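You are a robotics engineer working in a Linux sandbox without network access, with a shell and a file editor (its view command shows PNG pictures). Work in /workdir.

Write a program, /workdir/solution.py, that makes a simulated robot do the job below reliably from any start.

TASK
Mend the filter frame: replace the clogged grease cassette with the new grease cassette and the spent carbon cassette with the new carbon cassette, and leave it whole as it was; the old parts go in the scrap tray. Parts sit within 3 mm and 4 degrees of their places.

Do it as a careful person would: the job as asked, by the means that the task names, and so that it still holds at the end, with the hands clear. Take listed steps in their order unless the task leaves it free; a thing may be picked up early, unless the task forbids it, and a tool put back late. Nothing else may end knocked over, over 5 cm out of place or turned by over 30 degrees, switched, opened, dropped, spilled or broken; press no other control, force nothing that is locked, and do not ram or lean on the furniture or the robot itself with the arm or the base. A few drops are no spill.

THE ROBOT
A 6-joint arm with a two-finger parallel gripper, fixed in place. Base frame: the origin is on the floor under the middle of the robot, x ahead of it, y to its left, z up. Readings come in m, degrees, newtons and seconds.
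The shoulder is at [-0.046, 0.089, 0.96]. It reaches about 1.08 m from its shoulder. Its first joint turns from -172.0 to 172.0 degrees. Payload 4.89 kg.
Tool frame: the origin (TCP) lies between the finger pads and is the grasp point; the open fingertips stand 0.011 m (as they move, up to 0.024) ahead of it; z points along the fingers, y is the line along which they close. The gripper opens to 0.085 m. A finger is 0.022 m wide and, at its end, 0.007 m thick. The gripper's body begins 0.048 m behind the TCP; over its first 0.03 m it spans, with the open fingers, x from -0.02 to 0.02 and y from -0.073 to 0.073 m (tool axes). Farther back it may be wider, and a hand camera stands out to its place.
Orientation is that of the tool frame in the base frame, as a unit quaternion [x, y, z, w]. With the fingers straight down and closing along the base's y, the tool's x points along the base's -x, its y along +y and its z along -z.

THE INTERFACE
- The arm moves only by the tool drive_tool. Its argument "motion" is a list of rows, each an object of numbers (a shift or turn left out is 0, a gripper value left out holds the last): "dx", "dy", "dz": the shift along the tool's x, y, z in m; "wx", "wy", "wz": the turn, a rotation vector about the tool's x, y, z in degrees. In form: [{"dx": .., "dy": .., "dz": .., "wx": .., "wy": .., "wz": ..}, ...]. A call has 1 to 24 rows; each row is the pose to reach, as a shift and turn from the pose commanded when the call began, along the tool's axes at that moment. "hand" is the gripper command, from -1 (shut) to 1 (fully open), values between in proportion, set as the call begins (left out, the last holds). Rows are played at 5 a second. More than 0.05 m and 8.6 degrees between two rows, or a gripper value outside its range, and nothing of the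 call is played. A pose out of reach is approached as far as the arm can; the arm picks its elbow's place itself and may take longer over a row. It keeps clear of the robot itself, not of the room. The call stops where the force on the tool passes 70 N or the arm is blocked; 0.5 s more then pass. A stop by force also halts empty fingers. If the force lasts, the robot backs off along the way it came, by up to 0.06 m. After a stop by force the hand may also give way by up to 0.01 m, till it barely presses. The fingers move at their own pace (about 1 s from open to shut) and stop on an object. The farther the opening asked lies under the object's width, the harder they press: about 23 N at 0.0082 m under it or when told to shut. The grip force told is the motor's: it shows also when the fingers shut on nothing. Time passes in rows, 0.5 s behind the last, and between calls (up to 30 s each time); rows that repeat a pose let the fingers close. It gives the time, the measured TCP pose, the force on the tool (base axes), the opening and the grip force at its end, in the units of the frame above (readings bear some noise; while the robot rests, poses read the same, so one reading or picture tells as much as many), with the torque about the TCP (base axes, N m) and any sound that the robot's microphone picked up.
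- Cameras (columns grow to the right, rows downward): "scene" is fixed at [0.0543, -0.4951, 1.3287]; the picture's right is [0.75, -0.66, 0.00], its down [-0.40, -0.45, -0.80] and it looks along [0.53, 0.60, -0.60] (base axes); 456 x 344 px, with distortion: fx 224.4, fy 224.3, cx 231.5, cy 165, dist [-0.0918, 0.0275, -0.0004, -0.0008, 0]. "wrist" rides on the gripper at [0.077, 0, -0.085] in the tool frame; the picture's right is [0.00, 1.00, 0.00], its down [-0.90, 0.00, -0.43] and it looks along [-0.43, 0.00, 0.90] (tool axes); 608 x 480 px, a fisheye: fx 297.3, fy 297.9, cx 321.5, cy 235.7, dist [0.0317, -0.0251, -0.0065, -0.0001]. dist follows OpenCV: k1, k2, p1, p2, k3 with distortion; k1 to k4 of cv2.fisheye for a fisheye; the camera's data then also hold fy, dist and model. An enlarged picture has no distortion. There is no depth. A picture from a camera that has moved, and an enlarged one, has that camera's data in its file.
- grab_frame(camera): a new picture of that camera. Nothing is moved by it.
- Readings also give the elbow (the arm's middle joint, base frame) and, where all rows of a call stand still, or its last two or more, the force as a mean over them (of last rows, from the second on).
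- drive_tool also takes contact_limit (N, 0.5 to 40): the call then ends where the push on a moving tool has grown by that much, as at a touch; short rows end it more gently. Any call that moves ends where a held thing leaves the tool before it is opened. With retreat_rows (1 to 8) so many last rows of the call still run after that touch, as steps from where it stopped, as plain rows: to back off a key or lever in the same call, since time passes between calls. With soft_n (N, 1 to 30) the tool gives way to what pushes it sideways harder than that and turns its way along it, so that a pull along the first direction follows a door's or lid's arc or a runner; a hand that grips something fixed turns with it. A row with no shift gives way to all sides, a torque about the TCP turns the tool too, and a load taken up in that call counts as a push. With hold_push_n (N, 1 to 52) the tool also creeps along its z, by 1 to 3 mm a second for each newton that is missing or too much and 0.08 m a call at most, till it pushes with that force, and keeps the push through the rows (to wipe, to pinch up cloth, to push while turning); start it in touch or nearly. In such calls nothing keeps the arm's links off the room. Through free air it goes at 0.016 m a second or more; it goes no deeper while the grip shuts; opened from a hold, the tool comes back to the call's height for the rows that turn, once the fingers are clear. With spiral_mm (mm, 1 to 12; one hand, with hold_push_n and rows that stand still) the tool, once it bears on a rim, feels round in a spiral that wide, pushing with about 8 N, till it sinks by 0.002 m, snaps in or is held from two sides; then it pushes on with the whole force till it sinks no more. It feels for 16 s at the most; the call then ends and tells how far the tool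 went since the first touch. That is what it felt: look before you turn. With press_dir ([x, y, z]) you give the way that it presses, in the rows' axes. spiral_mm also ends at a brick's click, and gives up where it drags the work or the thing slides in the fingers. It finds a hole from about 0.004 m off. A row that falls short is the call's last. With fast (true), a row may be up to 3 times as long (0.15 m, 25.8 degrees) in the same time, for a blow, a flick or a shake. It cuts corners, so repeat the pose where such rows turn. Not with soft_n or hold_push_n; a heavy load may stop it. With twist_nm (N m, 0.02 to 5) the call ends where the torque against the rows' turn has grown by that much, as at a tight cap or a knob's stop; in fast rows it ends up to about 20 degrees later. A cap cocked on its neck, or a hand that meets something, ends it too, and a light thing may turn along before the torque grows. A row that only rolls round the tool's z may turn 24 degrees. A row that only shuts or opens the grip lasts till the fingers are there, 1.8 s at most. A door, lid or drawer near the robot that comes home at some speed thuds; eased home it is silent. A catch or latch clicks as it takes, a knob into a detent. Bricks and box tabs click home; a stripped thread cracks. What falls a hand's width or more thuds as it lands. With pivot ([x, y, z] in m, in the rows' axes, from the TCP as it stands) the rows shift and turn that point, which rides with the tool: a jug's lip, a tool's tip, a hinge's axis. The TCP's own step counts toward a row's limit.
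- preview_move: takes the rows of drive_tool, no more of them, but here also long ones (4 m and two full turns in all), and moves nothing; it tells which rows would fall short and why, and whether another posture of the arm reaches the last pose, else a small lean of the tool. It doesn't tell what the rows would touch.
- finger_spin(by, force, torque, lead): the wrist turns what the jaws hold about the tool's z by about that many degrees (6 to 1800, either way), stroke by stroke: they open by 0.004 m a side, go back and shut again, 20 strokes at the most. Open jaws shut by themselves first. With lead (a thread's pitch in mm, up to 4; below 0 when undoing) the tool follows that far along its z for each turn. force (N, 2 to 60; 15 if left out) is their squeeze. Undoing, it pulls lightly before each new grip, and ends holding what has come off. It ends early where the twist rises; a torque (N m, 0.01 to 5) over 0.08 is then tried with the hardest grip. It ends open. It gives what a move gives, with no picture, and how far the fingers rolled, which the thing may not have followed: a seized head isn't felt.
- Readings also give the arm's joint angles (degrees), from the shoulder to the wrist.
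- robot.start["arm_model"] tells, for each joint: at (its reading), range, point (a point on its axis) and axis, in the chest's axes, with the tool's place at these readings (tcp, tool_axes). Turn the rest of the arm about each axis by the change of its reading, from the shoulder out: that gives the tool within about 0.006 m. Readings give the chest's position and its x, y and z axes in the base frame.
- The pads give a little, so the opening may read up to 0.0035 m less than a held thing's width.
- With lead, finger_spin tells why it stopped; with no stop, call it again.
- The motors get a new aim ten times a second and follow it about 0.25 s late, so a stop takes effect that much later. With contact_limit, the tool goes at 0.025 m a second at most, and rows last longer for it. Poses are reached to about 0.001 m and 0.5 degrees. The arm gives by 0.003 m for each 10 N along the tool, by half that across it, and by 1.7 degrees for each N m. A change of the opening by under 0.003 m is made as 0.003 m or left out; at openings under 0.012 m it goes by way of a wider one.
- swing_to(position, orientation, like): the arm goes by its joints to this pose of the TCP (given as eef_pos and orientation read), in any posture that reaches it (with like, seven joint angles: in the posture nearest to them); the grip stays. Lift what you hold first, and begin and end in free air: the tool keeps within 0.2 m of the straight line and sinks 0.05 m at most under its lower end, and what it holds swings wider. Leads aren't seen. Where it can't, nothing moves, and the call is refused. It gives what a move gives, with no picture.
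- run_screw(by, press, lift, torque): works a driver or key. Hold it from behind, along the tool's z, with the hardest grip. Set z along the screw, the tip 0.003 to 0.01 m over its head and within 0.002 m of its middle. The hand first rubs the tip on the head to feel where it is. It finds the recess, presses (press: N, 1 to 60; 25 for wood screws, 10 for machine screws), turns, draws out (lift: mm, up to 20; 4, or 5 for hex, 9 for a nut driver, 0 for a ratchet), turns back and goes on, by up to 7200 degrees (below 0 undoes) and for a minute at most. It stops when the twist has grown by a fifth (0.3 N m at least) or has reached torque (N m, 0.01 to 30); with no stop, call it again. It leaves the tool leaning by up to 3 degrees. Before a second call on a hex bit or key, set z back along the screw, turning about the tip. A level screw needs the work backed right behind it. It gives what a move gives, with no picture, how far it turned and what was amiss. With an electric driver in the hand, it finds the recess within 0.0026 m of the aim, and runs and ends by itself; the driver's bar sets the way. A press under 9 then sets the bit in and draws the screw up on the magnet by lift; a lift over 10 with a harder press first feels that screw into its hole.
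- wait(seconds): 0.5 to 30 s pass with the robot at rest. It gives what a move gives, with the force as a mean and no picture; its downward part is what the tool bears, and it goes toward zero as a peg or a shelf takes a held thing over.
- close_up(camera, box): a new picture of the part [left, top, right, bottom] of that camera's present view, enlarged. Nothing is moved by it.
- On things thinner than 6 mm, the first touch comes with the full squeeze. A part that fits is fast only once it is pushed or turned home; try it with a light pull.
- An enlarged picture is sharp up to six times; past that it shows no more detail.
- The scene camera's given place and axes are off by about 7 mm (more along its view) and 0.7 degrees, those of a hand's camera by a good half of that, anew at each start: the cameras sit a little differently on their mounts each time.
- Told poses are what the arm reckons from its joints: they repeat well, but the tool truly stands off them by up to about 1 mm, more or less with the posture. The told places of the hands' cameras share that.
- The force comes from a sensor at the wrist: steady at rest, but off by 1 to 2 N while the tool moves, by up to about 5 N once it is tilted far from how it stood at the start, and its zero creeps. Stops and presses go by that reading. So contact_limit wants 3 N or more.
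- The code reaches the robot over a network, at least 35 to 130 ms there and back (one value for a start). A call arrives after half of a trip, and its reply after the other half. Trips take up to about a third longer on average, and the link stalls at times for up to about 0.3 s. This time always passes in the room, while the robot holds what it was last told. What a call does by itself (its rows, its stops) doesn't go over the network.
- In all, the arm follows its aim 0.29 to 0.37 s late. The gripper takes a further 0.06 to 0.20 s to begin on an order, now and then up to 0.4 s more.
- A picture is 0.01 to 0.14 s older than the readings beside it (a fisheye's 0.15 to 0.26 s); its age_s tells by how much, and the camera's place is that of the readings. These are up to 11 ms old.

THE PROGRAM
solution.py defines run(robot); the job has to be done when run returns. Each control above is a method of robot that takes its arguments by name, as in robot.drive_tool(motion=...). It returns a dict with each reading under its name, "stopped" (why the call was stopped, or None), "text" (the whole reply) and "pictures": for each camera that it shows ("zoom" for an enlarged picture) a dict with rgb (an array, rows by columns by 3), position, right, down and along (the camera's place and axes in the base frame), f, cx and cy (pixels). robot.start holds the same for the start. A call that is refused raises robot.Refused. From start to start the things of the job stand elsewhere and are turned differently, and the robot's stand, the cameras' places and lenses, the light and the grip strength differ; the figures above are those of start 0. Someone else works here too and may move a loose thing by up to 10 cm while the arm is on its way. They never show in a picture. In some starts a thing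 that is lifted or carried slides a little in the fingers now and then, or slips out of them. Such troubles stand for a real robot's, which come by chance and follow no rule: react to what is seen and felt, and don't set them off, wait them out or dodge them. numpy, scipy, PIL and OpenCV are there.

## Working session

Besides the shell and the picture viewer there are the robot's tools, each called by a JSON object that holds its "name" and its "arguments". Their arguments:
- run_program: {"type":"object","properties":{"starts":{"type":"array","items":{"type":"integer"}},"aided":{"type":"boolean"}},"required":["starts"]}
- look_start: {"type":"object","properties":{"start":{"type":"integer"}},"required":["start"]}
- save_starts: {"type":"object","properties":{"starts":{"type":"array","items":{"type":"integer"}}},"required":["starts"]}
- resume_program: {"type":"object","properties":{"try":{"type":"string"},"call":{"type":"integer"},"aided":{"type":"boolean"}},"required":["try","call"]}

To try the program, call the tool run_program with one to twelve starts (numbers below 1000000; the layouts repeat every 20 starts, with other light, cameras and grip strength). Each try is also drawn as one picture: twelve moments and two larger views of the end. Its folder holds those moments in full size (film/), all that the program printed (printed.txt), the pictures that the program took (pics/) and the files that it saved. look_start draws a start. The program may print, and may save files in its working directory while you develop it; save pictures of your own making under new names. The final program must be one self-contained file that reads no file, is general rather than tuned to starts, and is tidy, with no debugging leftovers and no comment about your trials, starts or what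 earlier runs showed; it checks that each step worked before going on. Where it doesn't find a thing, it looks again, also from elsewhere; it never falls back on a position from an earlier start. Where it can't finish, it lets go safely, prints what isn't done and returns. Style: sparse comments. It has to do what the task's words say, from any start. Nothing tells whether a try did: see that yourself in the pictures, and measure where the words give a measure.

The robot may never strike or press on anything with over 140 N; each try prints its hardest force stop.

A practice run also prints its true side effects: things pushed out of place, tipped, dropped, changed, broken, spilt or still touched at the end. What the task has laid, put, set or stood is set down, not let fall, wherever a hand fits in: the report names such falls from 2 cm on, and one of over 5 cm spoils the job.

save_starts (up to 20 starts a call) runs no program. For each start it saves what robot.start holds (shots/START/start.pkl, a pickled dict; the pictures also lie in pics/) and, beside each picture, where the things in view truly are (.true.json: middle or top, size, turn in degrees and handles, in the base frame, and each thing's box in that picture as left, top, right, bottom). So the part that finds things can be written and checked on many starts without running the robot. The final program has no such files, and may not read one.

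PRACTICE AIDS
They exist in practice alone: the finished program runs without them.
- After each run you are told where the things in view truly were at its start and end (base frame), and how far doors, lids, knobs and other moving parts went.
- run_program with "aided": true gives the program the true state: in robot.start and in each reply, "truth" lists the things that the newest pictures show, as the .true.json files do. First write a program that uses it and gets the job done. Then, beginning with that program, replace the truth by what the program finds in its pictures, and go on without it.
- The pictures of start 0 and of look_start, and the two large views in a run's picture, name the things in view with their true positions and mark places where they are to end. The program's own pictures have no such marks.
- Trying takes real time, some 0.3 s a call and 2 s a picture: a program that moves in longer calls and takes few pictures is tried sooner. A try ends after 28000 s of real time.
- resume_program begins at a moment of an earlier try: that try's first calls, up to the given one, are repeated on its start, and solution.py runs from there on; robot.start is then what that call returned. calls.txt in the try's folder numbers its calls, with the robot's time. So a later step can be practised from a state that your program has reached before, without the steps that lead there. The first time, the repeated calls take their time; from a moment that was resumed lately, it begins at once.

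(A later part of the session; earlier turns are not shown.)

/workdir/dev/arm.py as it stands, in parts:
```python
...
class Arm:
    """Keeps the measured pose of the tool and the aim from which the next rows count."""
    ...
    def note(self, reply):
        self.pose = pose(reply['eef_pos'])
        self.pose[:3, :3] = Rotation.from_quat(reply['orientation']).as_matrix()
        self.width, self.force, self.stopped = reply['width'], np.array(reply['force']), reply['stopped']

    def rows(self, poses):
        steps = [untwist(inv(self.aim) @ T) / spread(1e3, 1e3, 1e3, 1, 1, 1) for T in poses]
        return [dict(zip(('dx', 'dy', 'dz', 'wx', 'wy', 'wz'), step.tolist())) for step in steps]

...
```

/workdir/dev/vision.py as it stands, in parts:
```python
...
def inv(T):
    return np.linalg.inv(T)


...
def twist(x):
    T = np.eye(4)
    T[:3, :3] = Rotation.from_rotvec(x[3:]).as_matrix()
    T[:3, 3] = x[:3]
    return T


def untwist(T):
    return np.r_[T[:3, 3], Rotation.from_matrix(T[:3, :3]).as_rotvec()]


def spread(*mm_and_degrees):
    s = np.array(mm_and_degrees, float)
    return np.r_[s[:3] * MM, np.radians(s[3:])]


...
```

```bash
cd /workdir; cut -c1-150 runs/013_start8/log.txt | head -70
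```

```text
tiltx (0, 0, 0, 1.5, 0, 0) [-0.   0.2 -0.   0.9 -0.   0.1] [-1.9, -1.2, 0.8] [0.06, -0.46, -0.01] 0.0119  
 pull (0, 0, -4, 0, 0, 0) [ 0.   0.4 -1.   0.3  0.2  0.2] [-0.4, -0.8, -8.0] [0.11, 0.01, 0.0] 0.0116  
 back (0, 0, 0, 0, 0, 0) [ 0.3  0.2 -0.2  0.2  0.   0.2] [-0.6, -0.3, 0.7] [0.01, 0.02, 0.0] 0.0116  
tiltx (0, 0, 0, -1.5, 0, 0) [ 0.2  0.  -0.2 -0.9  0.   0.2] [1.8, 0.7, 0.6] [0.0, 0.32, 0.01] 0.0116  
 pull (0, 0, -4, 0, 0, 0) [-0.1  0.6 -1.2 -0.3  0.2  0.2] [0.6, -0.8, -8.3] [0.14, -0.13, -0.03] 0.0116  
 back (0, 0, 0, 0, 0, 0) [ 0.3  0.5 -0.2 -0.2  0.1  0.2] [3.1, 0.0, 0.2] [-0.04, -0.06, -0.03] 0.0116  
tilty (0, 0, 0, 0, 1.5, 0) [ 0.1  0.2 -0.2  0.   0.7 -0. ] [0.7, 0.9, 0.7] [-0.48, -0.08, 0.0] 0.0116  
 pull (0, 0, -4, 0, 0, 0) [ 0.2  0.3 -0.7  0.   0.7  0.2] [0.7, -0.6, -9.7] [0.39, 0.08, -0.02] 0.0116  
 back (0, 0, 0, 0, 0, 0) [ 0.5  0.5 -0.2 -0.   0.6  0.2] [2.4, 2.5, 0.7] [0.17, 0.11, -0.05] 0.0116  
tilty (0, 0, 0, 0, -1.5, 0) [ 0.7  0.5 -0.2 -0.  -0.6  0.2] [-1.3, 2.7, 0.7] [0.53, 0.02, -0.04] 0.0116  
 pull (0, 0, -4, 0, 0, 0) [-0.2  0.5 -1.5 -0.1 -0.2  0. ] [-0.3, -0.7, -6.9] [-0.11, -0.06, 0.03] 0.0116  
 back (0, 0, 0, 0, 0, 0) [ 0.3  0.2 -0.1 -0.  -0.6  0.2] [-0.2, 0.8, 0.7] [-0.41, -0.09, 0.01] 0.0116  
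twist (0, 0, 0, 0, 0, 1.5) [ 0.3  0.2 -0.1 -0.1 -0.3  0.5] [-0.2, 0.7, 0.4] [-0.28, -0.11, 0.38] 0.0119  
 pull (0, 0, -4, 0, 0, 0) [-0.5  0.3 -1.2 -0.2  0.1  0.2] [-0.5, -0.5, -7.5] [-0.23, -0.03, -0.15] 0.0119  
 back (0, 0, 0, 0, 0, 0) [ 0.4  0.2 -0.3 -0.2 -0.3  0.2] [-1.0, 0.6, 1.0] [-0.2, -0.09, -0.11] 0.0116  
twist (0, 0, 0, 0, 0, -1.5) [ 0.4  0.2 -0.3 -0.2 -0.1 -0.4] [-0.3, 1.0, 1.0] [-0.24, -0.07, -0.58] 0.0119  
 pull (0, 0, -4, 0, 0, 0) [-0.1  0.4 -0.8 -0.2 -0.  -0. ] [-0.4, -0.4, -7.7] [0.02, -0.08, -0.01] 0.0119  
 back (0, 0, 0, 0, 0, 0) [ 0.1  0.4 -0.4 -0.2 -0.1  0. ] [-1.1, 0.8, 0.9] [-0.16, -0.09, -0.03] 0.0119  
x (1.5, 0, 0, 0, 0, 0) [ 0.2  0.4 -0.4 -0.1 -0.1  0. ] [-1.5, -1.9, 1.1] [-0.12, -0.11, -0.03] 0.0119  
 pull (0, 0, -4, 0, 0, 0) [ 0.   0.6 -0.8 -0.1  0.1 -0. ] [-0.8, -0.3, -8.0] [-0.02, -0.13, -0.06] 0.0119  
 back (0, 0, 0, 0, 0, 0) [ 0.2  0.1 -0.1 -0.2 -0.1  0. ] [-0.7, 0.3, 0.8] [-0.13, -0.04, -0.05] 0.0119  
x (-1.5, 0, 0, 0, 0, 0) [ 0.  -0.  -0.1 -0.2 -0.1  0. ] [0.4, 5.7, 1.0] [-0.14, -0.05, -0.06] 0.0119  
 pull (0, 0, -4, 0, 0, 0) [-0.1 -0.  -1.1 -0.2  0.1 -0. ] [-0.2, -0.4, -7.7] [0.05, -0.04, -0.06] 0.0116  
 back (0, 0, 0, 0, 0, 0) [ 0.1  0.4 -0.1 -0.2 -0.1  0. ] [-0.9, 0.2, 1.0] [-0.09, -0.05, -0.06] 0.0116  
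y (0, 1.5, 0, 0, 0, 0) [ 0.2  0.5 -0.1 -0.1 -0.1  0. ] [-3.8, -0.5, 1.0] [-0.05, -0.06, -0.07] 0.0116  
 pull (0, 0, -4, 0, 0, 0) [ 0.2  0.1 -1.  -0.1  0.1 -0. ] [-0.1, -0.7, -8.4] [0.04, -0.03, -0.09] 0.0116  
 back (0, 0, 0, 0, 0, 0) [ 0.2  0.5 -0.2 -0.2 -0.1  0. ] [-0.5, 0.2, 0.5] [-0.13, 0.0, -0.07] 0.0116  
y (0, -1.5, 0, 0, 0, 0) [ 0.5 -0.4 -0.4 -0.2 -0.1  0. ] [3.6, 0.8, 0.5] [-0.08, -0.05, 0.01] 0.0116  
 pull (0, 0, -4, 0, 0, 0) [ 0.3 -0.5 -1.  -0.2  0.1 -0. ] [-0.2, -0.5, -7.4] [0.04, -0.08, -0.01] 0.0116  
 back (0, 0, 0, 0, 0, 0) [ 0.4 -0.2 -0.2 -0.2 -0.1  0. ] [-0.9, 0.1, 1.2] [-0.04, -0.06, -0.03] 0.0116  
push (0, 0, 2, 0, 0, 0) [ 0.4 -0.2 -0.2 -0.2 -0.1  0. ] [-1.5, -0.2, 4.8] [-0.06, -0.07, -0.04] 0.0116  
 pull (0, 0, -4, 0, 0, 0) [ 0.3 -0.2 -1.  -0.2  0.1 -0. ] [-0.1, -0.7, -7.9] [0.04, -0.06, -0.04] 0.0116  
 back (0, 0, 0, 0, 0, 0) [ 0.5  0.1 -0.2 -0.2 -0.1  0. ] [-0.7, 0.0, 0.8] [-0.01, -0.04, -0.07] 0.0116  
push (0, 0, 5, 0, 0, 0) [ 0.5  0.1 -0.2 -0.2 -0.1  0. ] [-2.6, -0.8, 9.4] [-0.07, 0.06, -0.07] 0.0116  
 pull (0, 0, -4, 0, 0, 0) [ 0.3  0.1 -1.  -0.2  0.1 -0. ] [-0.2, -1.4, -8.2] [0.11, -0.06, -0.08] 0.0116  
 back (0, 0, 0, 0, 0, 0) [ 0.8  0.2 -0.1 -0.2 -0.1  0. ] [-1.0, 2.2, 0.7] [-0.01, -0.01, -0.1] 0.0116  
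open (0, 0, 0, 0, 0, 0) [-0.1 -0.  -0.1 -0.2 -0.1  0. ] [-0.1, 0.2, 0.0] [-0.04, -0.03, -0.01] 0.0345  
shut (0, 0, 0, 0, 0, 0) [-0.1  0.1 -0.2 -0.2 -0.1  0. ] [-0.1, 0.6, 0.3] [-0.07, -0.05, -0.02] 0.0116  
 pull (0, 0, -4, 0, 0, 0) [-0.5  0.2 -0.9 -0.2  0.1  0.2] [-0.2, -0.5, -8.7] [0.03, -0.04, -0.06] 0.0116  
 back (0, 0, 0, 0, 0, 0) [-0.3  0.4 -0.4 -0.2 -0.1  0.2] [-0.6, 0.4, 0.6] [-0.1, 0.01, -0.05] 0.0116  
open (0, 0, 0, 0, 0, 0) [-0.3  0.4 -0.4 -0.2 -0.1 -0.3] [0.1, 0.4, 1.2] [-0.05, 0.0, 0.0] 0.0345  
shut (0, 0, 0, 0, 0, 0) [-0.3  0.4 -0.4 -0.2 -0.1 -0.2] [-0.1, 0.3, 0.9] [-0.05, -0.03, -0.11] 0.0119  
 pull (0, 0, -4, 0, 0, 0) [-0.4  0.2 -0.9 -0.2  0.1 -0.2] [-0.1, 0.0, -7.1] [-0.03, -0.01, -0.04] 0.0119  
 back (0, 0, 0, 0, 0, 0) [-0.3  0.2 -0.4 -0.2 -0.1  0. ] [-0.2, 0.0, 1.1] [-0.06, 0.05, -0.08] 0.0119  
open (0, 0, 0, 0, 0, 0) [-0.2  0.3 -0.4 -0.2 -0.1  0. ] [0.1, 0.3, 1.0] [-0.05, 0.01, 0.0] 0.0345  
shut (0, 0, 0, 0, 0, 0) [-0.2  0.3 -0.4 -0.2 -0.1  0. ] [-0.1, 0.2, 1.0] [-0.03, -0.01, -0.03] 0.0119  
 pull (0, 0, -4, 0, 0, 0) [-0.5  0.3 -1.  -0.2  0.1 -0. ] [-0.1, -0.5, -7.9] [0.04, -0.02, -0.04] 0.0119  
 back (0, 0, 0, 0, 0, 0) [ 0.1  0.  -0.3 -0.2 -0.1  0. ] [-0.4, -0.1, 0.7] [-0.05, 0.03, -0.02] 0.0119  
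```

```bash
cd /workdir; cat > dev/s4.py <<'E'

def run(robot):
    arm = Arm(robot)
    A = arm.aim
    log = open('log.txt', 'w')
    def go(tag, x, n=3, **kw):
        goal = A @ twist(spread(*x))
        ps = [arm.aim @ twist(untwist(inv(arm.aim) @ goal) * k / n) for k in range(1, n + 1)] + [goal] * 2
        r = robot.drive_tool(motion=arm.rows(ps), **kw); arm.aim = goal; arm.note(r)
        print(tag, x, (untwist(inv(A) @ arm.pose) / spread(1, 1, 1, 1, 1, 1)).round(1), r['force'], r['wrist_torque'], r['width'], r.get('heard', ''), r['stopped'] or '', file=log)
        return r.get('heard', '')
    Z = (0, 0, 0, 0, 0, 0)
    for k in range(3): go('wait', Z)
    for rep in range(4):
        for k in range(1, 8):
            if 'pop' in go('pull', (0, 0, -0.8 * k, 0, 0, 0), 1): break
        for k in range(0, 8):
            if 'snap' in go('push', (0, 0, 1.5 * k, 0, 0, 0), 1): break
        go('back', Z)
E
cat dev/vision.py dev/arm.py dev/s4.py > solution.py
```

```text
(no output)
```

{"name": "resume_program", "arguments": {"try": "011_start8", "call": 24}}

```text
start 8: the program ran to its end; ended at 136 s after 59 calls; force stops 0; side effects: fp wire1 is still touched; picture: runs/014_start8/film.png
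truly, at the start (base frame, m): filter frame middle [0.803, 0.366, 0.792], turned -81.0 degrees; new grease cassette middle [0.589, 0.079, 0.771], turned 90.0 degrees; new carbon cassette middle [0.857, 0.058, 0.767], turned -78.0 degrees; backing grid middle [0.788, 0.43, 0.779], turned -81.0 degrees; backing grid middle [0.807, 0.301, 0.779], turned -81.0 degrees; wire retainer middle [0.778, 0.428, 0.795], turned -81.0 degrees; wire retainer middle [0.797, 0.3, 0.795], turned -81.0 degrees; clogged grease cassette middle [0.788, 0.364, 0.775], turned -81.0 degrees; spent carbon cassette middle [0.798, 0.365, 0.776], turned -81.0 degrees; scrap top [0.728, 0.695, 0.756], turned -90.0 degrees
truly, at the end (base frame, m): filter frame middle [0.804, 0.366, 0.792], turned -81.0 degrees; new grease cassette middle [0.589, 0.079, 0.771], turned 90.0 degrees; new carbon cassette middle [0.857, 0.058, 0.767], turned -78.0 degrees; backing grid middle [0.788, 0.43, 0.779], turned -81.0 degrees; backing grid middle [0.808, 0.301, 0.779], turned -81.0 degrees; wire retainer middle [0.778, 0.428, 0.795], turned -81.0 degrees; wire retainer middle [0.798, 0.3, 0.795], turned -81.0 degrees; clogged grease cassette middle [0.788, 0.364, 0.775], turned -81.0 degrees; spent carbon cassette middle [0.798, 0.366, 0.776], turned -81.0 degrees; scrap top [0.728, 0.695, 0.756], turned -90.0 degrees; brown work board middle [0.729, 0.39, 0.746], turned -90.0 degrees; leaflet middle [1.063, 0.37, 0.873], turned -90.0 degrees; scrap tray middle [0.728, 0.695, 0.772], turned -90.0 degrees
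```

```bash
cd /workdir; cut -c1-150 runs/014_start8/log.txt | head -70
```

```text
wait (0, 0, 0, 0, 0, 0) [ 0. -0.  0.  0.  0.  0.] [-2.0, -0.7, 0.5] [0.03, 0.06, -0.01] 0.0119  
wait (0, 0, 0, 0, 0, 0) [ 0. -0.  0.  0.  0.  0.] [-2.0, -0.4, 0.3] [0.0, 0.04, -0.03] 0.0119  
wait (0, 0, 0, 0, 0, 0) [ 0. -0.  0.  0.  0.  0.] [-1.9, -0.3, 0.2] [-0.01, 0.02, -0.04] 0.0119  
pull (0, 0, -0.8, 0, 0, 0) [ 0.   0.4 -3.7 -0.2 -0.   0. ] [0.1, 0.0, 1.1] [0.01, 0.01, 0.0] 0.0119 pop 
push (0, 0, 0.0, 0, 0, 0) [ 0.3  0.2 -1.2  0.   0.   0. ] [0.0, -0.4, 3.0] [0.04, 0.02, 0.01] 0.0119  
push (0, 0, 1.5, 0, 0, 0) [ 0.3  0.3 -1.1  0.   0.   0. ] [-0.7, 0.0, 6.5] [-0.03, 0.01, 0.02] 0.0116  
push (0, 0, 3.0, 0, 0, 0) [ 0.3  0.6 -1.1  0.   0.   0. ] [-1.0, -0.5, 8.3] [0.01, 0.08, 0.02] 0.0116  
push (0, 0, 4.5, 0, 0, 0) [ 0.3  0.7 -1.  -0.  -0.  -0.2] [-2.2, -0.7, 12.2] [-0.02, 0.1, 0.01] 0.0116  
push (0, 0, 6.0, 0, 0, 0) [ 0.3  0.5 -1.  -0.3 -0.   0. ] [-0.4, -0.7, 13.7] [0.03, 0.04, 0.01] 0.0116  
push (0, 0, 7.5, 0, 0, 0) [-0.1  0.3 -0.1 -0.2 -0.  -0.2] [-3.3, -1.2, 16.3] [0.0, 0.1, 0.01] 0.0116 snap 
back (0, 0, 0, 0, 0, 0) [-0.1  0.3 -0.1 -0.2 -0.   0. ] [0.2, -0.1, 0.9] [0.02, -0.05, 0.01] 0.0116  
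pull (0, 0, -0.8, 0, 0, 0) [-0.1  0.3 -0.1  0.   0.   0. ] [0.0, -0.2, 0.8] [0.02, -0.05, 0.01] 0.0116  
pull (0, 0, -1.6, 0, 0, 0) [-0.1  0.3 -0.1  0.   0.   0. ] [0.1, -0.1, -2.2] [0.01, -0.03, 0.01] 0.0116  
pull (0, 0, -2.4000000000000004, 0, 0, 0) [-0.1  0.3 -0.1  0.   0.   0. ] [-0.1, -0.3, -5.0] [0.03, -0.03, 0.0] 0.0116  
pull (0, 0, -3.2, 0, 0, 0) [-0.1  0.3 -0.3  0.   0.   0. ] [-0.4, 0.0, -7.6] [-0.03, -0.07, 0.01] 0.0116  
pull (0, 0, -4.0, 0, 0, 0) [-0.1  0.5 -0.5 -0.1 -0.1 -0.2] [-0.2, 0.0, -7.8] [-0.07, -0.06, 0.02] 0.0116  
pull (0, 0, -4.800000000000001, 0, 0, 0) [ 0.3  0.5 -1.4 -0.1 -0.3 -0.2] [0.2, 0.7, -9.1] [-0.15, -0.03, 0.04] 0.0116  
pull (0, 0, -5.6000000000000005, 0, 0, 0) [ 0.2  0.4 -2.1 -0.  -0.6 -0.2] [-0.2, 0.6, -9.4] [-0.2, -0.04, 0.07] 0.0116  
push (0, 0, 0.0, 0, 0, 0) [ 0.   1.  -0.2 -0.  -0.  -0.2] [-0.1, -1.6, -0.7] [0.05, -0.02, 0.07] 0.0116  
push (0, 0, 1.5, 0, 0, 0) [ 0.   1.  -0.2 -0.2 -0.  -0.2] [2.2, -0.6, 3.1] [0.02, -0.02, 0.07] 0.0116  
push (0, 0, 3.0, 0, 0, 0) [ 0.   1.  -0.2 -0.2 -0.  -0.2] [1.7, -0.8, 5.1] [0.03, 0.0, 0.06] 0.0116  
push (0, 0, 4.5, 0, 0, 0) [ 0.1  0.9 -0.2 -0.2 -0.  -0.2] [0.5, -1.0, 8.8] [0.02, 0.01, 0.07] 0.0116  
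push (0, 0, 6.0, 0, 0, 0) [ 0.1  0.9 -0.2 -0.2 -0.  -0.2] [0.2, -1.2, 10.7] [0.02, 0.03, 0.06] 0.0116  
push (0, 0, 7.5, 0, 0, 0) [ 0.1  0.9 -0.2 -0.2  0.1 -0.2] [-1.1, -1.4, 14.4] [0.01, 0.03, 0.05] 0.0116  
push (0, 0, 9.0, 0, 0, 0) [ 0.1  0.9 -0.2 -0.2  0.1 -0.2] [-1.3, -1.8, 16.2] [0.02, 0.09, 0.05] 0.0116  
push (0, 0, 10.5, 0, 0, 0) [ 0.   1.  -0.2 -0.2  0.1 -0.2] [-2.3, -1.9, 19.9] [0.0, 0.1, 0.07] 0.0116  
back (0, 0, 0, 0, 0, 0) [ 0.1  0.9 -0.2 -0.2  0.1 -0.2] [2.9, -0.5, -0.8] [0.06, -0.16, 0.07] 0.0116  
pull (0, 0, -0.8, 0, 0, 0) [ 0.1  0.9 -0.2 -0.2  0.1 -0.2] [3.0, -0.6, -0.7] [0.08, -0.13, 0.06] 0.0116  
pull (0, 0, -1.6, 0, 0, 0) [ 0.1  0.8 -0.2 -0.2  0.1 -0.2] [3.3, -0.5, -2.4] [0.07, -0.14, 0.04] 0.0116  
pull (0, 0, -2.4000000000000004, 0, 0, 0) [ 0.1  0.8 -0.2 -0.2 -0.  -0.2] [-0.1, -0.5, -5.4] [0.04, -0.11, 0.05] 0.0116  
pull (0, 0, -3.2, 0, 0, 0) [ 0.2  0.8 -0.4 -0.2 -0.  -0.2] [-0.9, -0.6, -8.2] [0.04, -0.13, 0.05] 0.0116  
pull (0, 0, -4.0, 0, 0, 0) [ 0.2  0.9 -0.5 -0.  -0.  -0.2] [-0.5, -0.4, -8.0] [0.02, -0.08, 0.06] 0.0116  
pull (0, 0, -4.800000000000001, 0, 0, 0) [ 0.7  0.9 -1.4 -0.1 -0.2 -0.2] [-0.1, 0.7, -9.2] [-0.11, -0.06, 0.07] 0.0116  
pull (0, 0, -5.6000000000000005, 0, 0, 0) [ 0.   0.5 -2.2 -0.  -0.6 -0.2] [0.6, 1.0, -10.4] [-0.37, -0.04, 0.04] 0.0116  
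push (0, 0, 0.0, 0, 0, 0) [-0.4  0.7 -0.1 -0.1  0.1 -0.2] [0.2, -2.2, -0.8] [0.03, 0.0, 0.06] 0.0116  
push (0, 0, 1.5, 0, 0, 0) [-0.4  0.8 -0.1 -0.1  0.1 -0.2] [-1.0, -1.2, 4.2] [-0.01, 0.0, 0.05] 0.0116  
push (0, 0, 3.0, 0, 0, 0) [-0.4  0.8 -0.1 -0.1  0.1 -0.2] [-1.5, -1.6, 5.8] [0.01, 0.03, 0.04] 0.0116  
push (0, 0, 4.5, 0, 0, 0) [-0.3  0.9 -0.1 -0.1  0.1 -0.2] [-2.5, -1.5, 9.8] [-0.04, 0.08, 0.04] 0.0116  
push (0, 0, 6.0, 0, 0, 0) [-0.3  0.8 -0.1 -0.2  0.1 -0.2] [0.4, -1.1, 10.9] [-0.03, 0.11, 0.05] 0.0116  
push (0, 0, 7.5, 0, 0, 0) [-0.3  0.9 -0.1 -0.2  0.1 -0.2] [-4.0, -1.9, 15.3] [-0.05, 0.09, 0.04] 0.0116  
push (0, 0, 9.0, 0, 0, 0) [-0.3  0.9 -0.1 -0.2  0.1 -0.2] [-1.2, -1.7, 16.5] [-0.02, 0.15, 0.04] 0.0116  
push (0, 0, 10.5, 0, 0, 0) [-0.3  0.9 -0.1 -0.2  0.1 -0.2] [-2.2, -1.9, 20.6] [-0.03, 0.15, 0.05] 0.0116  
back (0, 0, 0, 0, 0, 0) [-0.3  0.9 -0.1 -0.2  0.1 -0.2] [3.3, -0.5, -0.2] [0.01, -0.08, 0.05] 0.0116  
pull (0, 0, -0.8, 0, 0, 0) [-0.3  0.8 -0.1 -0.2  0.1 -0.2] [3.3, -0.2, -0.2] [-0.03, -0.07, 0.06] 0.0116  
pull (0, 0, -1.6, 0, 0, 0) [-0.3  0.9 -0.1 -0.2  0.1 -0.2] [0.3, -0.4, -2.3] [0.01, -0.06, 0.04] 0.0116  
pull (0, 0, -2.4000000000000004, 0, 0, 0) [-0.3  0.4 -0.1 -0.2  0.1 -0. ] [-0.2, -0.4, -5.3] [0.03, -0.05, 0.0] 0.0116  
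pull (0, 0, -3.2, 0, 0, 0) [-0.2  0.5 -0.3  0.   0.   0. ] [0.1, 0.0, -7.6] [-0.03, -0.02, 0.01] 0.0116  
pull (0, 0, -4.0, 0, 0, 0) [-0.2  0.6 -0.5 -0.1 -0.1 -0.2] [0.1, -0.2, -8.2] [-0.04, -0.02, 0.03] 0.0116  
pull (0, 0, -4.800000000000001, 0, 0, 0) [ 0.   0.5 -1.6 -0.1 -0.2 -0.2] [0.2, 0.5, -8.7] [-0.1, -0.04, 0.04] 0.0116  
pull (0, 0, -5.6000000000000005, 0, 0, 0) [ 0.1  0.7 -2.2 -0.  -0.4 -0.2] [-0.2, 0.7, -9.5] [-0.25, -0.13, 0.07] 0.0116  
push (0, 0, 0.0, 0, 0, 0) [-0.1  0.1 -0.1 -0.1  0.1 -0. ] [-1.2, -0.7, 0.2] [0.0, -0.01, -0.01] 0.0116  
push (0, 0, 1.5, 0, 0, 0) [-0.1  0.1 -0.1 -0.1  0.1 -0. ] [-1.6, -0.2, 4.1] [-0.03, -0.05, -0.01] 0.0116  
push (0, 0, 3.0, 0, 0, 0) [-0.1  0.2 -0.1 -0.1  0.1 -0. ] [-1.8, -0.3, 6.1] [-0.04, 0.01, 0.0] 0.0116  
push (0, 0, 4.5, 0, 0, 0) [-0.1  0.2 -0.1 -0.1  0.1 -0. ] [-3.0, -0.5, 9.7] [-0.06, 0.04, -0.01] 0.0116  
push (0, 0, 6.0, 0, 0, 0) [-0.1  0.2 -0.1 -0.2  0.1 -0. ] [-3.3, -1.0, 11.6] [-0.02, 0.06, 0.0] 0.0116  
push (0, 0, 7.5, 0, 0, 0) [-0.1  0.2 -0.1 -0.2  0.1 -0. ] [-4.1, -0.8, 15.3] [-0.08, 0.13, 0.0] 0.0116  
push (0, 0, 9.0, 0, 0, 0) [-0.1  0.3 -0.1 -0.2  0.1 -0.2] [-4.9, -1.1, 17.4] [-0.05, 0.09, 0.0] 0.0116  
push (0, 0, 10.5, 0, 0, 0) [-0.1  0.3 -0.1 -0.2  0.1 -0.2] [-5.9, -1.3, 21.0] [-0.08, 0.16, 0.0] 0.0116  
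back (0, 0, 0, 0, 0, 0) [-0.   0.3 -0.1 -0.2  0.1 -0.2] [-0.2, 0.0, 0.3] [0.01, -0.09, 0.01] 0.0116  
```

```bash
cd /workdir; cat > dev/s4.py <<'E'

def run(robot):
    arm = Arm(robot)
    A = arm.aim
    log = open('log.txt', 'w')
    def go(tag, x, n=3, **kw):
        goal = A @ twist(spread(*x))
        ps = [arm.aim @ twist(untwist(inv(arm.aim) @ goal) * k / n) for k in range(1, n + 1)] + [goal] * 2
        r = robot.drive_tool(motion=arm.rows(ps), **kw); arm.aim = goal; arm.note(r)
        if tag: print(tag, np.array(x).tolist(), (untwist(inv(A) @ arm.pose) / spread(1, 1, 1, 1, 1, 1)).round(1), r['force'], r['wrist_torque'], r['width'], r['gripper_force'], r.get('heard', ''), r['stopped'] or '', file=log)
        return r.get('heard', '')
    Z = np.zeros(6); E = np.eye(6)
    tests = [E[1], -E[1], 2 * E[1], -2 * E[1], 3 * E[1], -3 * E[1], 2 * E[2], 4.5 * E[2], -3 * E[2], -8 * E[2], 8 * E[0], -8 * E[0], 2 * E[5], -2 * E[5], 2 * E[3], -2 * E[3], 3 * E[4], Z]
    for x in tests:
        go('', Z, hand=-0.2); go('', x)
        h = go('shut', x, 1, hand=-1)
        h += go(' pull', x - 4 * E[2])
        go('', x)
        if 'pop' in h:
            go(' RESNAP', x + 9 * E[2], 6); go('', x)
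        go('', x, 1, hand=-0.2)
E
cat dev/vision.py dev/arm.py dev/s4.py > solution.py
```

```text
(no output)
```

{"name": "resume_program", "arguments": {"try": "011_start8", "call": 41}}

```text
start 8: the program ran to its end; ended at 276 s after 108 calls; force stops 0; side effects: none; picture: runs/015_start8/film.png
truly, at the start (base frame, m): filter frame middle [0.803, 0.366, 0.792], turned -81.0 degrees; new grease cassette middle [0.589, 0.079, 0.771], turned 90.0 degrees; new carbon cassette middle [0.857, 0.058, 0.767], turned -78.0 degrees; backing grid middle [0.788, 0.43, 0.779], turned -81.0 degrees; backing grid middle [0.807, 0.301, 0.779], turned -81.0 degrees; wire retainer middle [0.778, 0.428, 0.795], turned -81.0 degrees; wire retainer middle [0.797, 0.3, 0.795], turned -81.0 degrees; clogged grease cassette middle [0.788, 0.364, 0.775], turned -81.0 degrees; spent carbon cassette middle [0.798, 0.365, 0.776], turned -81.0 degrees; scrap top [0.728, 0.695, 0.756], turned -90.0 degrees
truly, at the end (base frame, m): filter frame middle [0.803, 0.369, 0.792], turned -81.0 degrees; new grease cassette middle [0.589, 0.079, 0.771], turned 90.0 degrees; new carbon cassette middle [0.857, 0.058, 0.767], turned -78.0 degrees; backing grid middle [0.789, 0.432, 0.779], turned -81.0 degrees; backing grid middle [0.807, 0.304, 0.779], turned -81.0 degrees; wire retainer middle [0.777, 0.431, 0.796], turned -81.0 degrees; clogged grease cassette middle [0.787, 0.367, 0.775], turned -81.0 degrees; spent carbon cassette middle [0.797, 0.368, 0.776], turned -81.0 degrees; scrap top [0.728, 0.695, 0.756], turned -90.0 degrees; brown work board middle [0.729, 0.39, 0.746], turned -90.0 degrees; scrap tray middle [0.728, 0.695, 0.772], turned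 -90.0 degrees; leaflet middle [1.063, 0.37, 0.873], turned -90.0 degrees
```

```bash
cd /workdir; cut -c1-170 runs/015_start8/log.txt | sed 's/\.0,/,/g' | head -70
```

```text
shut [0, 1, 0, 0, 0, 0.0] [ 0.3  0.3 -0.2 -0.  -0.   0. ] [-2.5, -0.2, 0.7] [-0.09, 0.06, 0.01] 0.0116 39.6  
 pull [0, 1, -4, 0, 0, 0.0] [ 0.2  1.2 -0.9 -0.   0.2  0.2] [-0.3, 0.8, -8.2] [0, 0.07, -0.09] 0.0116 39.5  
shut [-0, -1, -0, -0, -0, -0.0] [-0.6  0.  -0.6 -0.2 -0.  -0.2] [3, 0.4, 0.7] [-0.02, -0.05, -0.02] 0.0119 39.7  
 pull [-0, -1, -4, -0, -0, -0.0] [-0.6 -0.7 -0.5 -0.2 -0.  -0.2] [0.8, -1.2, -7.9] [0.02, -0.1, 0.02] 0.0119 39.0  
shut [0, 2, 0, 0, 0, 0.0] [ 0.1  0.8  0.3 -0.  -0.   0. ] [-4.5, -1, 1.3] [0, -0.03, -0.05] 0.0119 39.7  
 pull [0, 2, -4, 0, 0, 0.0] [ 0.1  1.8 -0.5 -0.   0.2  0.2] [-1.6, -0.1, -8.3] [0.15, -0.03, -0.18] 0.0119 39.9  
shut [-0, -2, -0, -0, -0, -0.0] [ 0.2 -0.3 -0.3 -0.3 -0.  -0.2] [3.6, 1, 0.2] [0, -0.06, -0.02] 0.0119 39.4  
 pull [-0, -2, -4, -0, -0, -0.0] [-0.1 -1.7 -1.1 -0.2  0.1 -0.3] [0.4, -0.1, -8.9] [0.02, -0.05, 0.06] 0.0119 40.0  
shut [0, 3, 0, 0, 0, 0.0] [ 0.4  1.9 -0.1 -0.  -0.   0. ] [-3, -0.8, 0.7] [0.01, 0.04, -0.1] 0.0119 39.9  
 pull [0, 3, -4, 0, 0, 0.0] [ 0.2  2.8 -1.  -0.   0.2  0.3] [-1.1, 0.3, -8.6] [0.1, 0, -0.2] 0.0119 39.5  
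shut [-0, -3, -0, -0, -0, -0.0] [-0.  -1.8 -1.  -0.2  0.1 -0.2] [3.9, 1, 0.8] [-0.01, -0.13, -0.01] 0.0116 39.5  
 pull [-0, -3, -4, -0, -0, -0.0] [-0.3 -2.6 -1.  -0.2 -0.  -0.5] [0.9, -0.4, -7.8] [-0.06, -0.17, 0.08] 0.0116 39.9  
shut [0, 0, 2, 0, 0, 0.0] [-0.1 -0.7  1.8 -0.  -0.   0. ] [-4, -0.3, 1.2] [-0.03, 0, 0.03] 0.0116 39.9  
 pull [0, 0, -2, 0, 0, 0.0] [-0.2 -0.   1.  -0.   0.2  0.2] [-0.4, 0.5, -8.4] [0.04, 0, -0.05] 0.0116 39.8  
shut [0, 0, 4.5, 0, 0, 0.0] [ 0.4 -0.   3.8 -0.2  0.1 -0. ] [0.1, -0.4, 3.1] [0.03, -0.04, -0.02] 0.0116 39.7  
 pull [0, 0, 0.5, 0, 0, 0.0] [ 0.4 -0.   3.8 -0.2 -0.  -0. ] [-0.2, -0.7, -7.3] [0.06, -0.09, -0.04] 0.0116 39.7  
shut [-0, -0, -3, -0, -0, -0.0] [ 0.3 -0.1 -2.7 -0.2 -0.  -0. ] [-0.2, 0.1, -0.2] [-0.02, -0.02, 0.0] 0.0119 39.9  
 pull [-0, -0, -7, -0, -0, -0.0] [ 0.2 -0.1 -3.6 -0.1  0.2 -0. ] [-0.4, -0.8, -9.4] [0.15, -0.07, -0.03] 0.0119 39.8  
shut [-0, -0, -8, -0, -0, -0.0] [-0.   0.4 -7.7 -0.2 -0.  -0. ] [-0.1, 0.1, 0.1] [-0.04, 0.03, 0.0] 0.0119 39.9  
 pull [-0, -0, -12, -0, -0, -0.0] [-0.1  0.3 -8.7 -0.1  0.2  0.2] [0.4, -0.8, -9.0] [0.02, 0.05, -0.05] 0.0119 39.9  
shut [8, 0, 0, 0, 0, 0.0] [ 8.1 -0.1  0.  -0.2  0.1  0.1] [-0.2, -0.5, 0.7] [0.08, -0.06, 0.01] 0.0116 40.0  
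 pull [8, 0, -4, 0, 0, 0.0] [ 8.2  0.1 -0.6 -0.1  0.2  0.2] [0.2, -1.3, -8.4] [0.13, -0.03, -0.02] 0.0116 39.9  
shut [-8, -0, -0, -0, -0, -0.0] [-8.2  0.1  0.1 -0.2  0.1  0.2] [1.1, 0.9, 0.1] [-0.13, 0.04, 0.0] 0.0116 39.8  
 pull [-8, -0, -4, -0, -0, -0.0] [-8.3  0.1 -0.6 -0.2  0.1  0.2] [0.6, 0.1, -9.5] [0.07, 0.03, -0.03] 0.0116 39.6  
shut [0, 0, 0, 0, 0, 2.0] [ 0.1 -0.1 -0.3 -0.2  0.1  1.4] [0.2, 0, 0.5] [0.02, 0.02, 0.33] 0.0119 40.0  
 pull [0, 0, -4, 0, 0, 2.0] [ 0.2 -0.2 -4.1 -0.2 -0.   1.9] [-0.5, -0.1, 0.6] [-0.01, -0.09, 0.06] 0.0119 39.7  
shut [-0, -0, -0, -0, -0, -2.0] [ 0.3  0.1 -0.  -0.1  0.1 -1.2] [-0.7, -0.5, 0.2] [-0.01, -0.08, -0.45] 0.0119 39.5  
 pull [-0, -0, -4, -0, -0, -2.0] [-0.3 -0.1 -4.2 -0.2 -0.  -2. ] [0.6, -0.8, 0.4] [-0.05, -0.11, -0.08] 0.0119 39.9  
shut [0, 0, 0, 2, 0, 0.0] [-0.1  0.3 -0.   1.8  0.1 -0.2] [0.5, 0.1, 1.2] [-0.02, -0.06, 0.0] 0.0119 39.2  
 pull [0, 0, -4, 2, 0, 0.0] [-0.2  0.2 -3.9  1.9  0.2 -0.2] [0.1, 0, 0.0] [-0.01, -0.01, 0.0] 0.0119 39.9  
shut [-0, -0, -0, -2, -0, -0.0] [-0.1 -0.3 -0.2 -2.   0.3 -0.2] [-0.4, 0.4, 0.7] [-0.09, -0.04, 0.01] 0.0119 39.7  
 pull [-0, -0, -4, -2, -0, -0.0] [ 0.1 -0.3 -3.9 -2.   0.3 -0.2] [-0.1, 0.2, -0.3] [-0.04, -0.02, -0.02] 0.0119 39.9  
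shut [0, 0, 0, 0, 3, 0.0] [-0.1  0.2  0.1 -0.1  3.1 -0.2] [-0.1, -0.2, 0.6] [0.01, -0.04, -0.01] 0.0116 39.5  
 pull [0, 0, -4, 0, 3, 0.0] [-0.   0.3 -4.1 -0.1  3.1 -0.2] [-0.4, 0.4, -0.2] [-0.08, -0.06, 0.0] 0.0116 39.6  
shut [0, 0, 0, 0, 0, 0.0] [ 0.4  0.3 -0.3 -0.2  0.1 -0.2] [0.3, 0.1, 0.8] [-0.01, 0.03, 0.0] 0.0116 39.4  
 pull [0, 0, -4, 0, 0, 0.0] [ 0.5  0.2 -4.2 -0.2  0.1 -0.2] [-0.2, 0, -0.1] [-0.01, -0.04, 0.0] 0.0116 39.8  
```

```bash
cd /workdir; cat > dev/s4.py <<'E'

def run(robot):
    arm = Arm(robot)
    A = arm.aim
    log = open('log.txt', 'w')
    def go(tag, x, n=3, show=True, **kw):
        goal = A @ twist(spread(*x))
        ps = [arm.aim @ twist(untwist(inv(arm.aim) @ goal) * k / n) for k in range(1, n + 1)] + [goal] * 2
        r = robot.drive_tool(motion=arm.rows(ps), **kw); arm.aim = goal; arm.note(r)
        if show or r.get('heard'): print(tag, np.array(x).tolist(), (untwist(inv(A) @ arm.pose) / spread(1, 1, 1, 1, 1, 1)).round(1), r['force'], r['wrist_torque'], r['width'], r.get('heard', ''), r['stopped'] or '', file=log, flush=True)
        return r.get('heard', '')
    Z = np.zeros(6); E = np.eye(6)
    tests = [('regrip', 2 * E[5]), ('regrip', -2 * E[5]), ('regrip', 4 * E[5]), ('regrip', 3 * E[3]), ('regrip', -3 * E[3]),
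             ('move', 4 * E[3]), ('move', -4 * E[3]), ('move', 4 * E[4]), ('move', -4 * E[4]), ('move', 4 * E[5]), ('move', -4 * E[5]),
             ('yank', -30 * E[2]), ('yank', -48 * E[2]), ('yank', -90 * E[2])]
    for kind, x in tests:
        if kind == 'regrip':
            go('open', Z, show=False, hand=-0.2); go('shift', x, show=False); go('shut', x, 1, hand=-1)
        elif kind == 'move':
            go('move', x)
        else:
            go('yank', x, 1, **({'fast': True} if x[2] < -50 else {}))
        go('home', Z, 8 if kind == 'yank' else 3, show=False)
        go('  pull', -4 * E[2])
        free = arm.force[2] > -4
        go('back', Z, show=False)
        if free:
            go('  RESNAP', 9 * E[2], 6); go('back', Z, show=False)
        go('open', Z, 1, show=False, hand=-0.2); go('shut0', Z, 1, show=False, hand=-1)
E
cat dev/vision.py dev/arm.py dev/s4.py > solution.py
```

```text
(no output)
```

{"name": "resume_program", "arguments": {"try": "011_start8", "call": 41}}

```text
start 8: the program ran to its end; ended at 270 s after 102 calls; force stops 0; side effects: fp wire0 is still touched; picture: runs/016_start8/film.png
truly, at the start (base frame, m): filter frame middle [0.803, 0.366, 0.792], turned -81.0 degrees; new grease cassette middle [0.589, 0.079, 0.771], turned 90.0 degrees; new carbon cassette middle [0.857, 0.058, 0.767], turned -78.0 degrees; backing grid middle [0.788, 0.43, 0.779], turned -81.0 degrees; backing grid middle [0.807, 0.301, 0.779], turned -81.0 degrees; wire retainer middle [0.778, 0.428, 0.795], turned -81.0 degrees; wire retainer middle [0.797, 0.3, 0.795], turned -81.0 degrees; clogged grease cassette middle [0.788, 0.364, 0.775], turned -81.0 degrees; spent carbon cassette middle [0.798, 0.365, 0.776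], turned -81.0 degrees; scrap top [0.728, 0.695, 0.756], turned -90.0 degrees
truly, at the end (base frame, m): filter frame middle [0.803, 0.368, 0.792], turned -81.0 degrees; new grease cassette middle [0.589, 0.079, 0.771], turned 90.0 degrees; new carbon cassette middle [0.857, 0.058, 0.767], turned -78.0 degrees; backing grid middle [0.787, 0.431, 0.779], turned -81.0 degrees; backing grid middle [0.808, 0.303, 0.779], turned -81.0 degrees; wire retainer middle [0.777, 0.43, 0.795], turned -81.0 degrees; clogged grease cassette middle [0.787, 0.366, 0.775], turned -81.0 degrees; spent carbon cassette middle [0.797, 0.367, 0.776], turned -81.0 degrees; scrap top [0.728, 0.695, 0.756], turned -90.0 degrees; brown work board middle [0.729, 0.39, 0.746], turned -90.0 degrees; scrap tray middle [0.728, 0.695, 0.772], turned -90.0 degrees; leaflet middle [1.063, 0.37, 0.873], turned -90.0 degrees
```

```bash
cd /workdir; cut -c1-170 runs/016_start8/log.txt | sed 's/\.0,/,/g' | head -70
```

```text
shut [0, 0, 0, 0, 0, 2.0] [ 0.1  0.  -0.1 -0.   0.   1.2] [-0.3, 0.6, 0.6] [-0.08, -0.04, 0.4] 0.0119  
  pull [-0, -0, -4, -0, -0, -0.0] [-0.1  0.3 -1.  -0.1  0.2  0.2] [-0.4, -0.3, -8.7] [0.04, -0.04, -0.13] 0.0116  
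shut [-0, -0, -0, -0, -0, -2.0] [ 0.5  0.2 -0.3 -0.2 -0.  -1.2] [-0.6, 0.3, 0.7] [-0.08, -0.07, -0.44] 0.0125  
  pull [-0, -0, -4, -0, -0, -0.0] [ 0.3  0.3 -0.8 -0.1  0.2 -0. ] [-0.2, -0.4, -8.5] [0.04, -0.07, -0.02] 0.0119  
shut [0, 0, 0, 0, 0, 4.0] [ 0.1  0.5 -0.2 -0.3  0.1  2.6] [1.1, 0, 0.9] [-0.04, 0.02, 0.75] 0.0128  
  pull [-0, -0, -4, -0, -0, -0.0] [-0.1  0.5 -0.9 -0.3  0.2  0.2] [0.3, -1, -8.8] [0.11, 0.06, -0.11] 0.0116  
shut [0, 0, 0, 3, 0, 0.0] [ 0.6  0.1 -0.1  2.5 -0.1  0.1] [0.1, -0.4, 0.6] [0.04, -0.35, 0.02] 0.0125  
  pull [-0, -0, -4, -0, -0, -0.0] [ 0.6 -0.4 -0.8 -0.   0.2 -0. ] [0.3, -1.2, -8.8] [0.13, 0.11, 0.02] 0.0116  
shut [-0, -0, -0, -3, -0, -0.0] [ 0.5 -0.6  0.  -2.5  0.1  0.1] [-2.3, -0.2, 1.0] [-0.04, 0.24, -0.01] 0.0119  
  pull [-0, -0, -4, -0, -0, -0.0] [ 0.3  0.  -1.  -0.3  0.4  0.2] [0.6, -0.7, -9.3] [0.12, -0.1, -0.04] 0.0116  
move [0, 0, 0, 4, 0, 0.0] [ 0.2  0.8 -0.   2.3  0.1  0.2] [0.7, 2.5, 0.1] [0.18, -0.73, -0.01] 0.0119  
  pull [-0, -0, -4, -0, -0, -0.0] [ 0.4  0.4 -0.7  0.3  0.2  0.2] [0.2, -0.8, -8.6] [0.08, 0, -0.03] 0.0116  
move [-0, -0, -0, -4, -0, -0.0] [ 0.2 -0.5 -0.1 -3.   0.   0.1] [-0.8, 1.9, 1.1] [-0.27, 0.64, -0.01] 0.0125  
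  pull [-0, -0, -4, -0, -0, -0.0] [-0.   0.2 -1.1 -0.1  0.4  0.2] [-0.5, -0.3, -8.7] [0.09, -0.23, -0.05] 0.0116  
move [0, 0, 0, 0, 4, 0.0] [-0.4  0.4 -0.4 -0.2  2.9  0.2] [2.5, 1.9, 0.8] [-0.46, -0.12, -0.07] 0.0116  
  pull [-0, -0, -4, -0, -0, -0.0] [ 0.4  0.8 -2.  -0.1  0.6  0.2] [-0.6, -0.4, 0.3] [0.05, 0.16, 0.0] 0.0119 pop 
  RESNAP [0, 0, 9, 0, 0, 0.0] [ 0.2  0.5 -0.4 -0.2  0.5 -0. ] [-3.9, 0.6, 16.1] [0.2, 0.09, -0.01] 0.0116 snap 
move [-0, -0, -0, -0, -4, -0.0] [ 0.9  0.4 -0.4 -0.2 -2.9  0.1] [0, 3.2, 0.2] [0.56, 0.07, -0.02] 0.0116  
  pull [-0, -0, -4, -0, -0, -0.0] [-0.2  0.6 -1.8 -0.  -0.7  0. ] [-0.4, -0.4, -7.0] [-0.3, -0.13, 0.02] 0.0116  
move [0, 0, 0, 0, 0, 4.0] [ 0.4 -0.1 -0.4 -0.3  0.2  2.1] [0.4, 0.8, 0.3] [-0.07, -0.09, 0.92] 0.0125  
  pull [-0, -0, -4, -0, -0, -0.0] [ 0.2 -0.3 -0.4 -0.3  0.2  0.3] [-1.6, -0.4, -7.4] [-0.06, -0.12, -0.21] 0.0119  
move [-0, -0, -0, -0, -0, -4.0] [-0.1 -0.6 -0.4 -0.3  0.2 -2.7] [-1.1, -0.8, 0.6] [-0.01, -0.06, -0.9] 0.0125  
  pull [-0, -0, -4, -0, -0, -0.0] [ 0.1 -0.5 -0.4 -0.3  0.2 -0.7] [0.4, -0.5, -8.3] [0.07, -0.06, 0.24] 0.0119  
yank [-0, -0, -30, -0, -0, -0.0] [  0.2  -0.4 -30.3  -0.3   0.2  -0.2] [-0.7, 0.1, -0.1] [-0.03, -0.11, -0.01] 0.0119 pop 
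  pull [-0, -0, -4, -0, -0, -0.0] [ 0.2 -0.3 -3.5 -0.3  0.2 -0.2] [-0.1, 0.2, 0.5] [-0.04, -0.02, 0.01] 0.0119  
  RESNAP [0, 0, 9, 0, 0, 0.0] [ 0.5 -0.6 -0.4 -0.3  0.1 -0.2] [-4.7, 0.6, 17.4] [-0.14, 0.13, 0.02] 0.0116 snap 
yank [-0, -0, -48, -0, -0, -0.0] [  0.1  -0.3 -48.   -0.3   0.1  -0.2] [-0.3, 0.2, -0.4] [-0.04, -0.04, 0.0] 0.0116 pop 
  pull [-0, -0, -4, -0, -0, -0.0] [ 0.2 -0.1 -3.7 -0.3  0.1 -0.2] [-0.2, -0.1, -0.3] [0.01, -0.02, 0.01] 0.0116  
  RESNAP [0, 0, 9, 0, 0, 0.0] [ 0.4 -0.1  0.  -0.3  0.1 -0.2] [-5.4, -1.9, 17.4] [-0.1, 0.13, 0.03] 0.0116 snap 
yank [-0, -0, -90, -0, -0, -0.0] [  0.2  -0.2 -90.4   0.   -0.   -0.2] [0, -0.5, 0.2] [0.06, 0, -0.01] 0.0116 pop 
  pull [-0, -0, -4, -0, -0, -0.0] [ 0.3 -0.2 -3.7 -0.2  0.1 -0.3] [0.1, 0.4, 0.0] [0.03, -0.03, 0.05] 0.0116  
  RESNAP [0, 0, 9, 0, 0, 0.0] [ 0.8 -0.3 -0.2 -0.   0.2 -0.2] [-5, -1.6, 17.7] [0, 0.13, 0.0] 0.0116 snap 
```

```bash
cd /workdir; python3 - <<'E'
s=open('dev/s4.py').read()
s=s[:s.index("    tests =")]+'''    for rep in range(3):
        for s in (12, 16, 20, 25, 30, 38):
            for pre in (0, 5):
                if pre: go('pre', pre * E[2], show=False)
                h = go('yank pre%d' % pre, -s * E[2], 1, show=False)
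                free = arm.force[2] > -4
                print('   RESULT', s, pre, free, arm.force[2], file=log)
                go('home', Z, 8, show=False)
                if free:
                    go('  RESNAP', 9 * E[2], 4, show=False); go('back', Z, 1, show=False)
                go('open', Z, 1, show=False, hand=-0.2); go('shut0', Z, 1, show=False, hand=-1)
'''
open('dev/s4.py','w').write(s)
E
cat dev/vision.py dev/arm.py dev/s4.py > solution.py
```

```text
(no output)
```

{"name": "resume_program", "arguments": {"try": "011_start8", "call": 41}}

```text
start 8: the program ran to its end; ended at 523 s after 232 calls; force stops 0; side effects: fp wire0 is still touched; picture: runs/017_start8/film.png
truly, at the start (base frame, m): filter frame middle [0.803, 0.366, 0.792], turned -81.0 degrees; new grease cassette middle [0.589, 0.079, 0.771], turned 90.0 degrees; new carbon cassette middle [0.857, 0.058, 0.767], turned -78.0 degrees; backing grid middle [0.788, 0.43, 0.779], turned -81.0 degrees; backing grid middle [0.807, 0.301, 0.779], turned -81.0 degrees; wire retainer middle [0.778, 0.428, 0.795], turned -81.0 degrees; wire retainer middle [0.797, 0.3, 0.795], turned -81.0 degrees; clogged grease cassette middle [0.788, 0.364, 0.775], turned -81.0 degrees; spent carbon cassette middle [0.798, 0.365, 0.776], turned -81.0 degrees; scrap top [0.728, 0.695, 0.756], turned -90.0 degrees
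truly, at the end (base frame, m): filter frame middle [0.804, 0.366, 0.792], turned -81.0 degrees; new grease cassette middle [0.589, 0.079, 0.771], turned 90.0 degrees; new carbon cassette middle [0.857, 0.058, 0.767], turned -78.0 degrees; backing grid middle [0.786, 0.428, 0.779], turned -81.0 degrees; backing grid middle [0.807, 0.301, 0.779], turned -80.0 degrees; wire retainer middle [0.778, 0.428, 0.795], turned -81.0 degrees; clogged grease cassette middle [0.787, 0.363, 0.775], turned -81.0 degrees; spent carbon cassette middle [0.796, 0.365, 0.776], turned -80.0 degrees; scrap top [0.728, 0.695, 0.756], turned -90.0 degrees; brown work board middle [0.73, 0.39, 0.746], turned -90.0 degrees; scrap tray middle [0.728, 0.695, 0.772], turned -90.0 degrees; leaflet middle [1.063, 0.37, 0.873], turned -90.0 degrees
```

```bash
cd /workdir; grep RESULT runs/017_start8/log.txt | sort -k2n -k3n | awk '{printf "%s/%s:%s(%s) ",$2,$3,$4,$5} NR%6==0{print ""}'; grep -v "RESULT\|^yank" runs/017_start8/log.txt | awk '{print $1,$NF}' | sort | uniq -c
```

```text
12/0:False(-10.6) 12/0:True(0.1) 12/0:True(0.6) 12/5:True(-0.1) 12/5:True(0.3) 12/5:True(0.5) 
16/0:True(-0.1) 16/0:True(-0.2) 16/0:True(0.3) 16/5:True(-0.3) 16/5:True(-0.5) 16/5:True(0.0) 
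20/0:True(-0.2) 20/0:True(-0.5) 20/0:True(0.4) 20/5:True(-0.3) 20/5:True(-0.6) 20/5:True(0.0) 
25/0:True(0.0) 25/0:True(0.0) 25/0:True(0.1) 25/5:True(-0.1) 25/5:True(-0.5) 25/5:True(0.0) 
30/0:True(-0.3) 30/0:True(-0.3) 30/0:True(-0.4) 30/5:True(-0.2) 30/5:True(-0.3) 30/5:True(0.5) 
38/0:True(-0.4) 38/0:True(-0.7) 38/0:True(-0.8) 38/5:True(-0.7) 38/5:True(0.1) 38/5:True(0.1) 
     35 RESNAP snap
```

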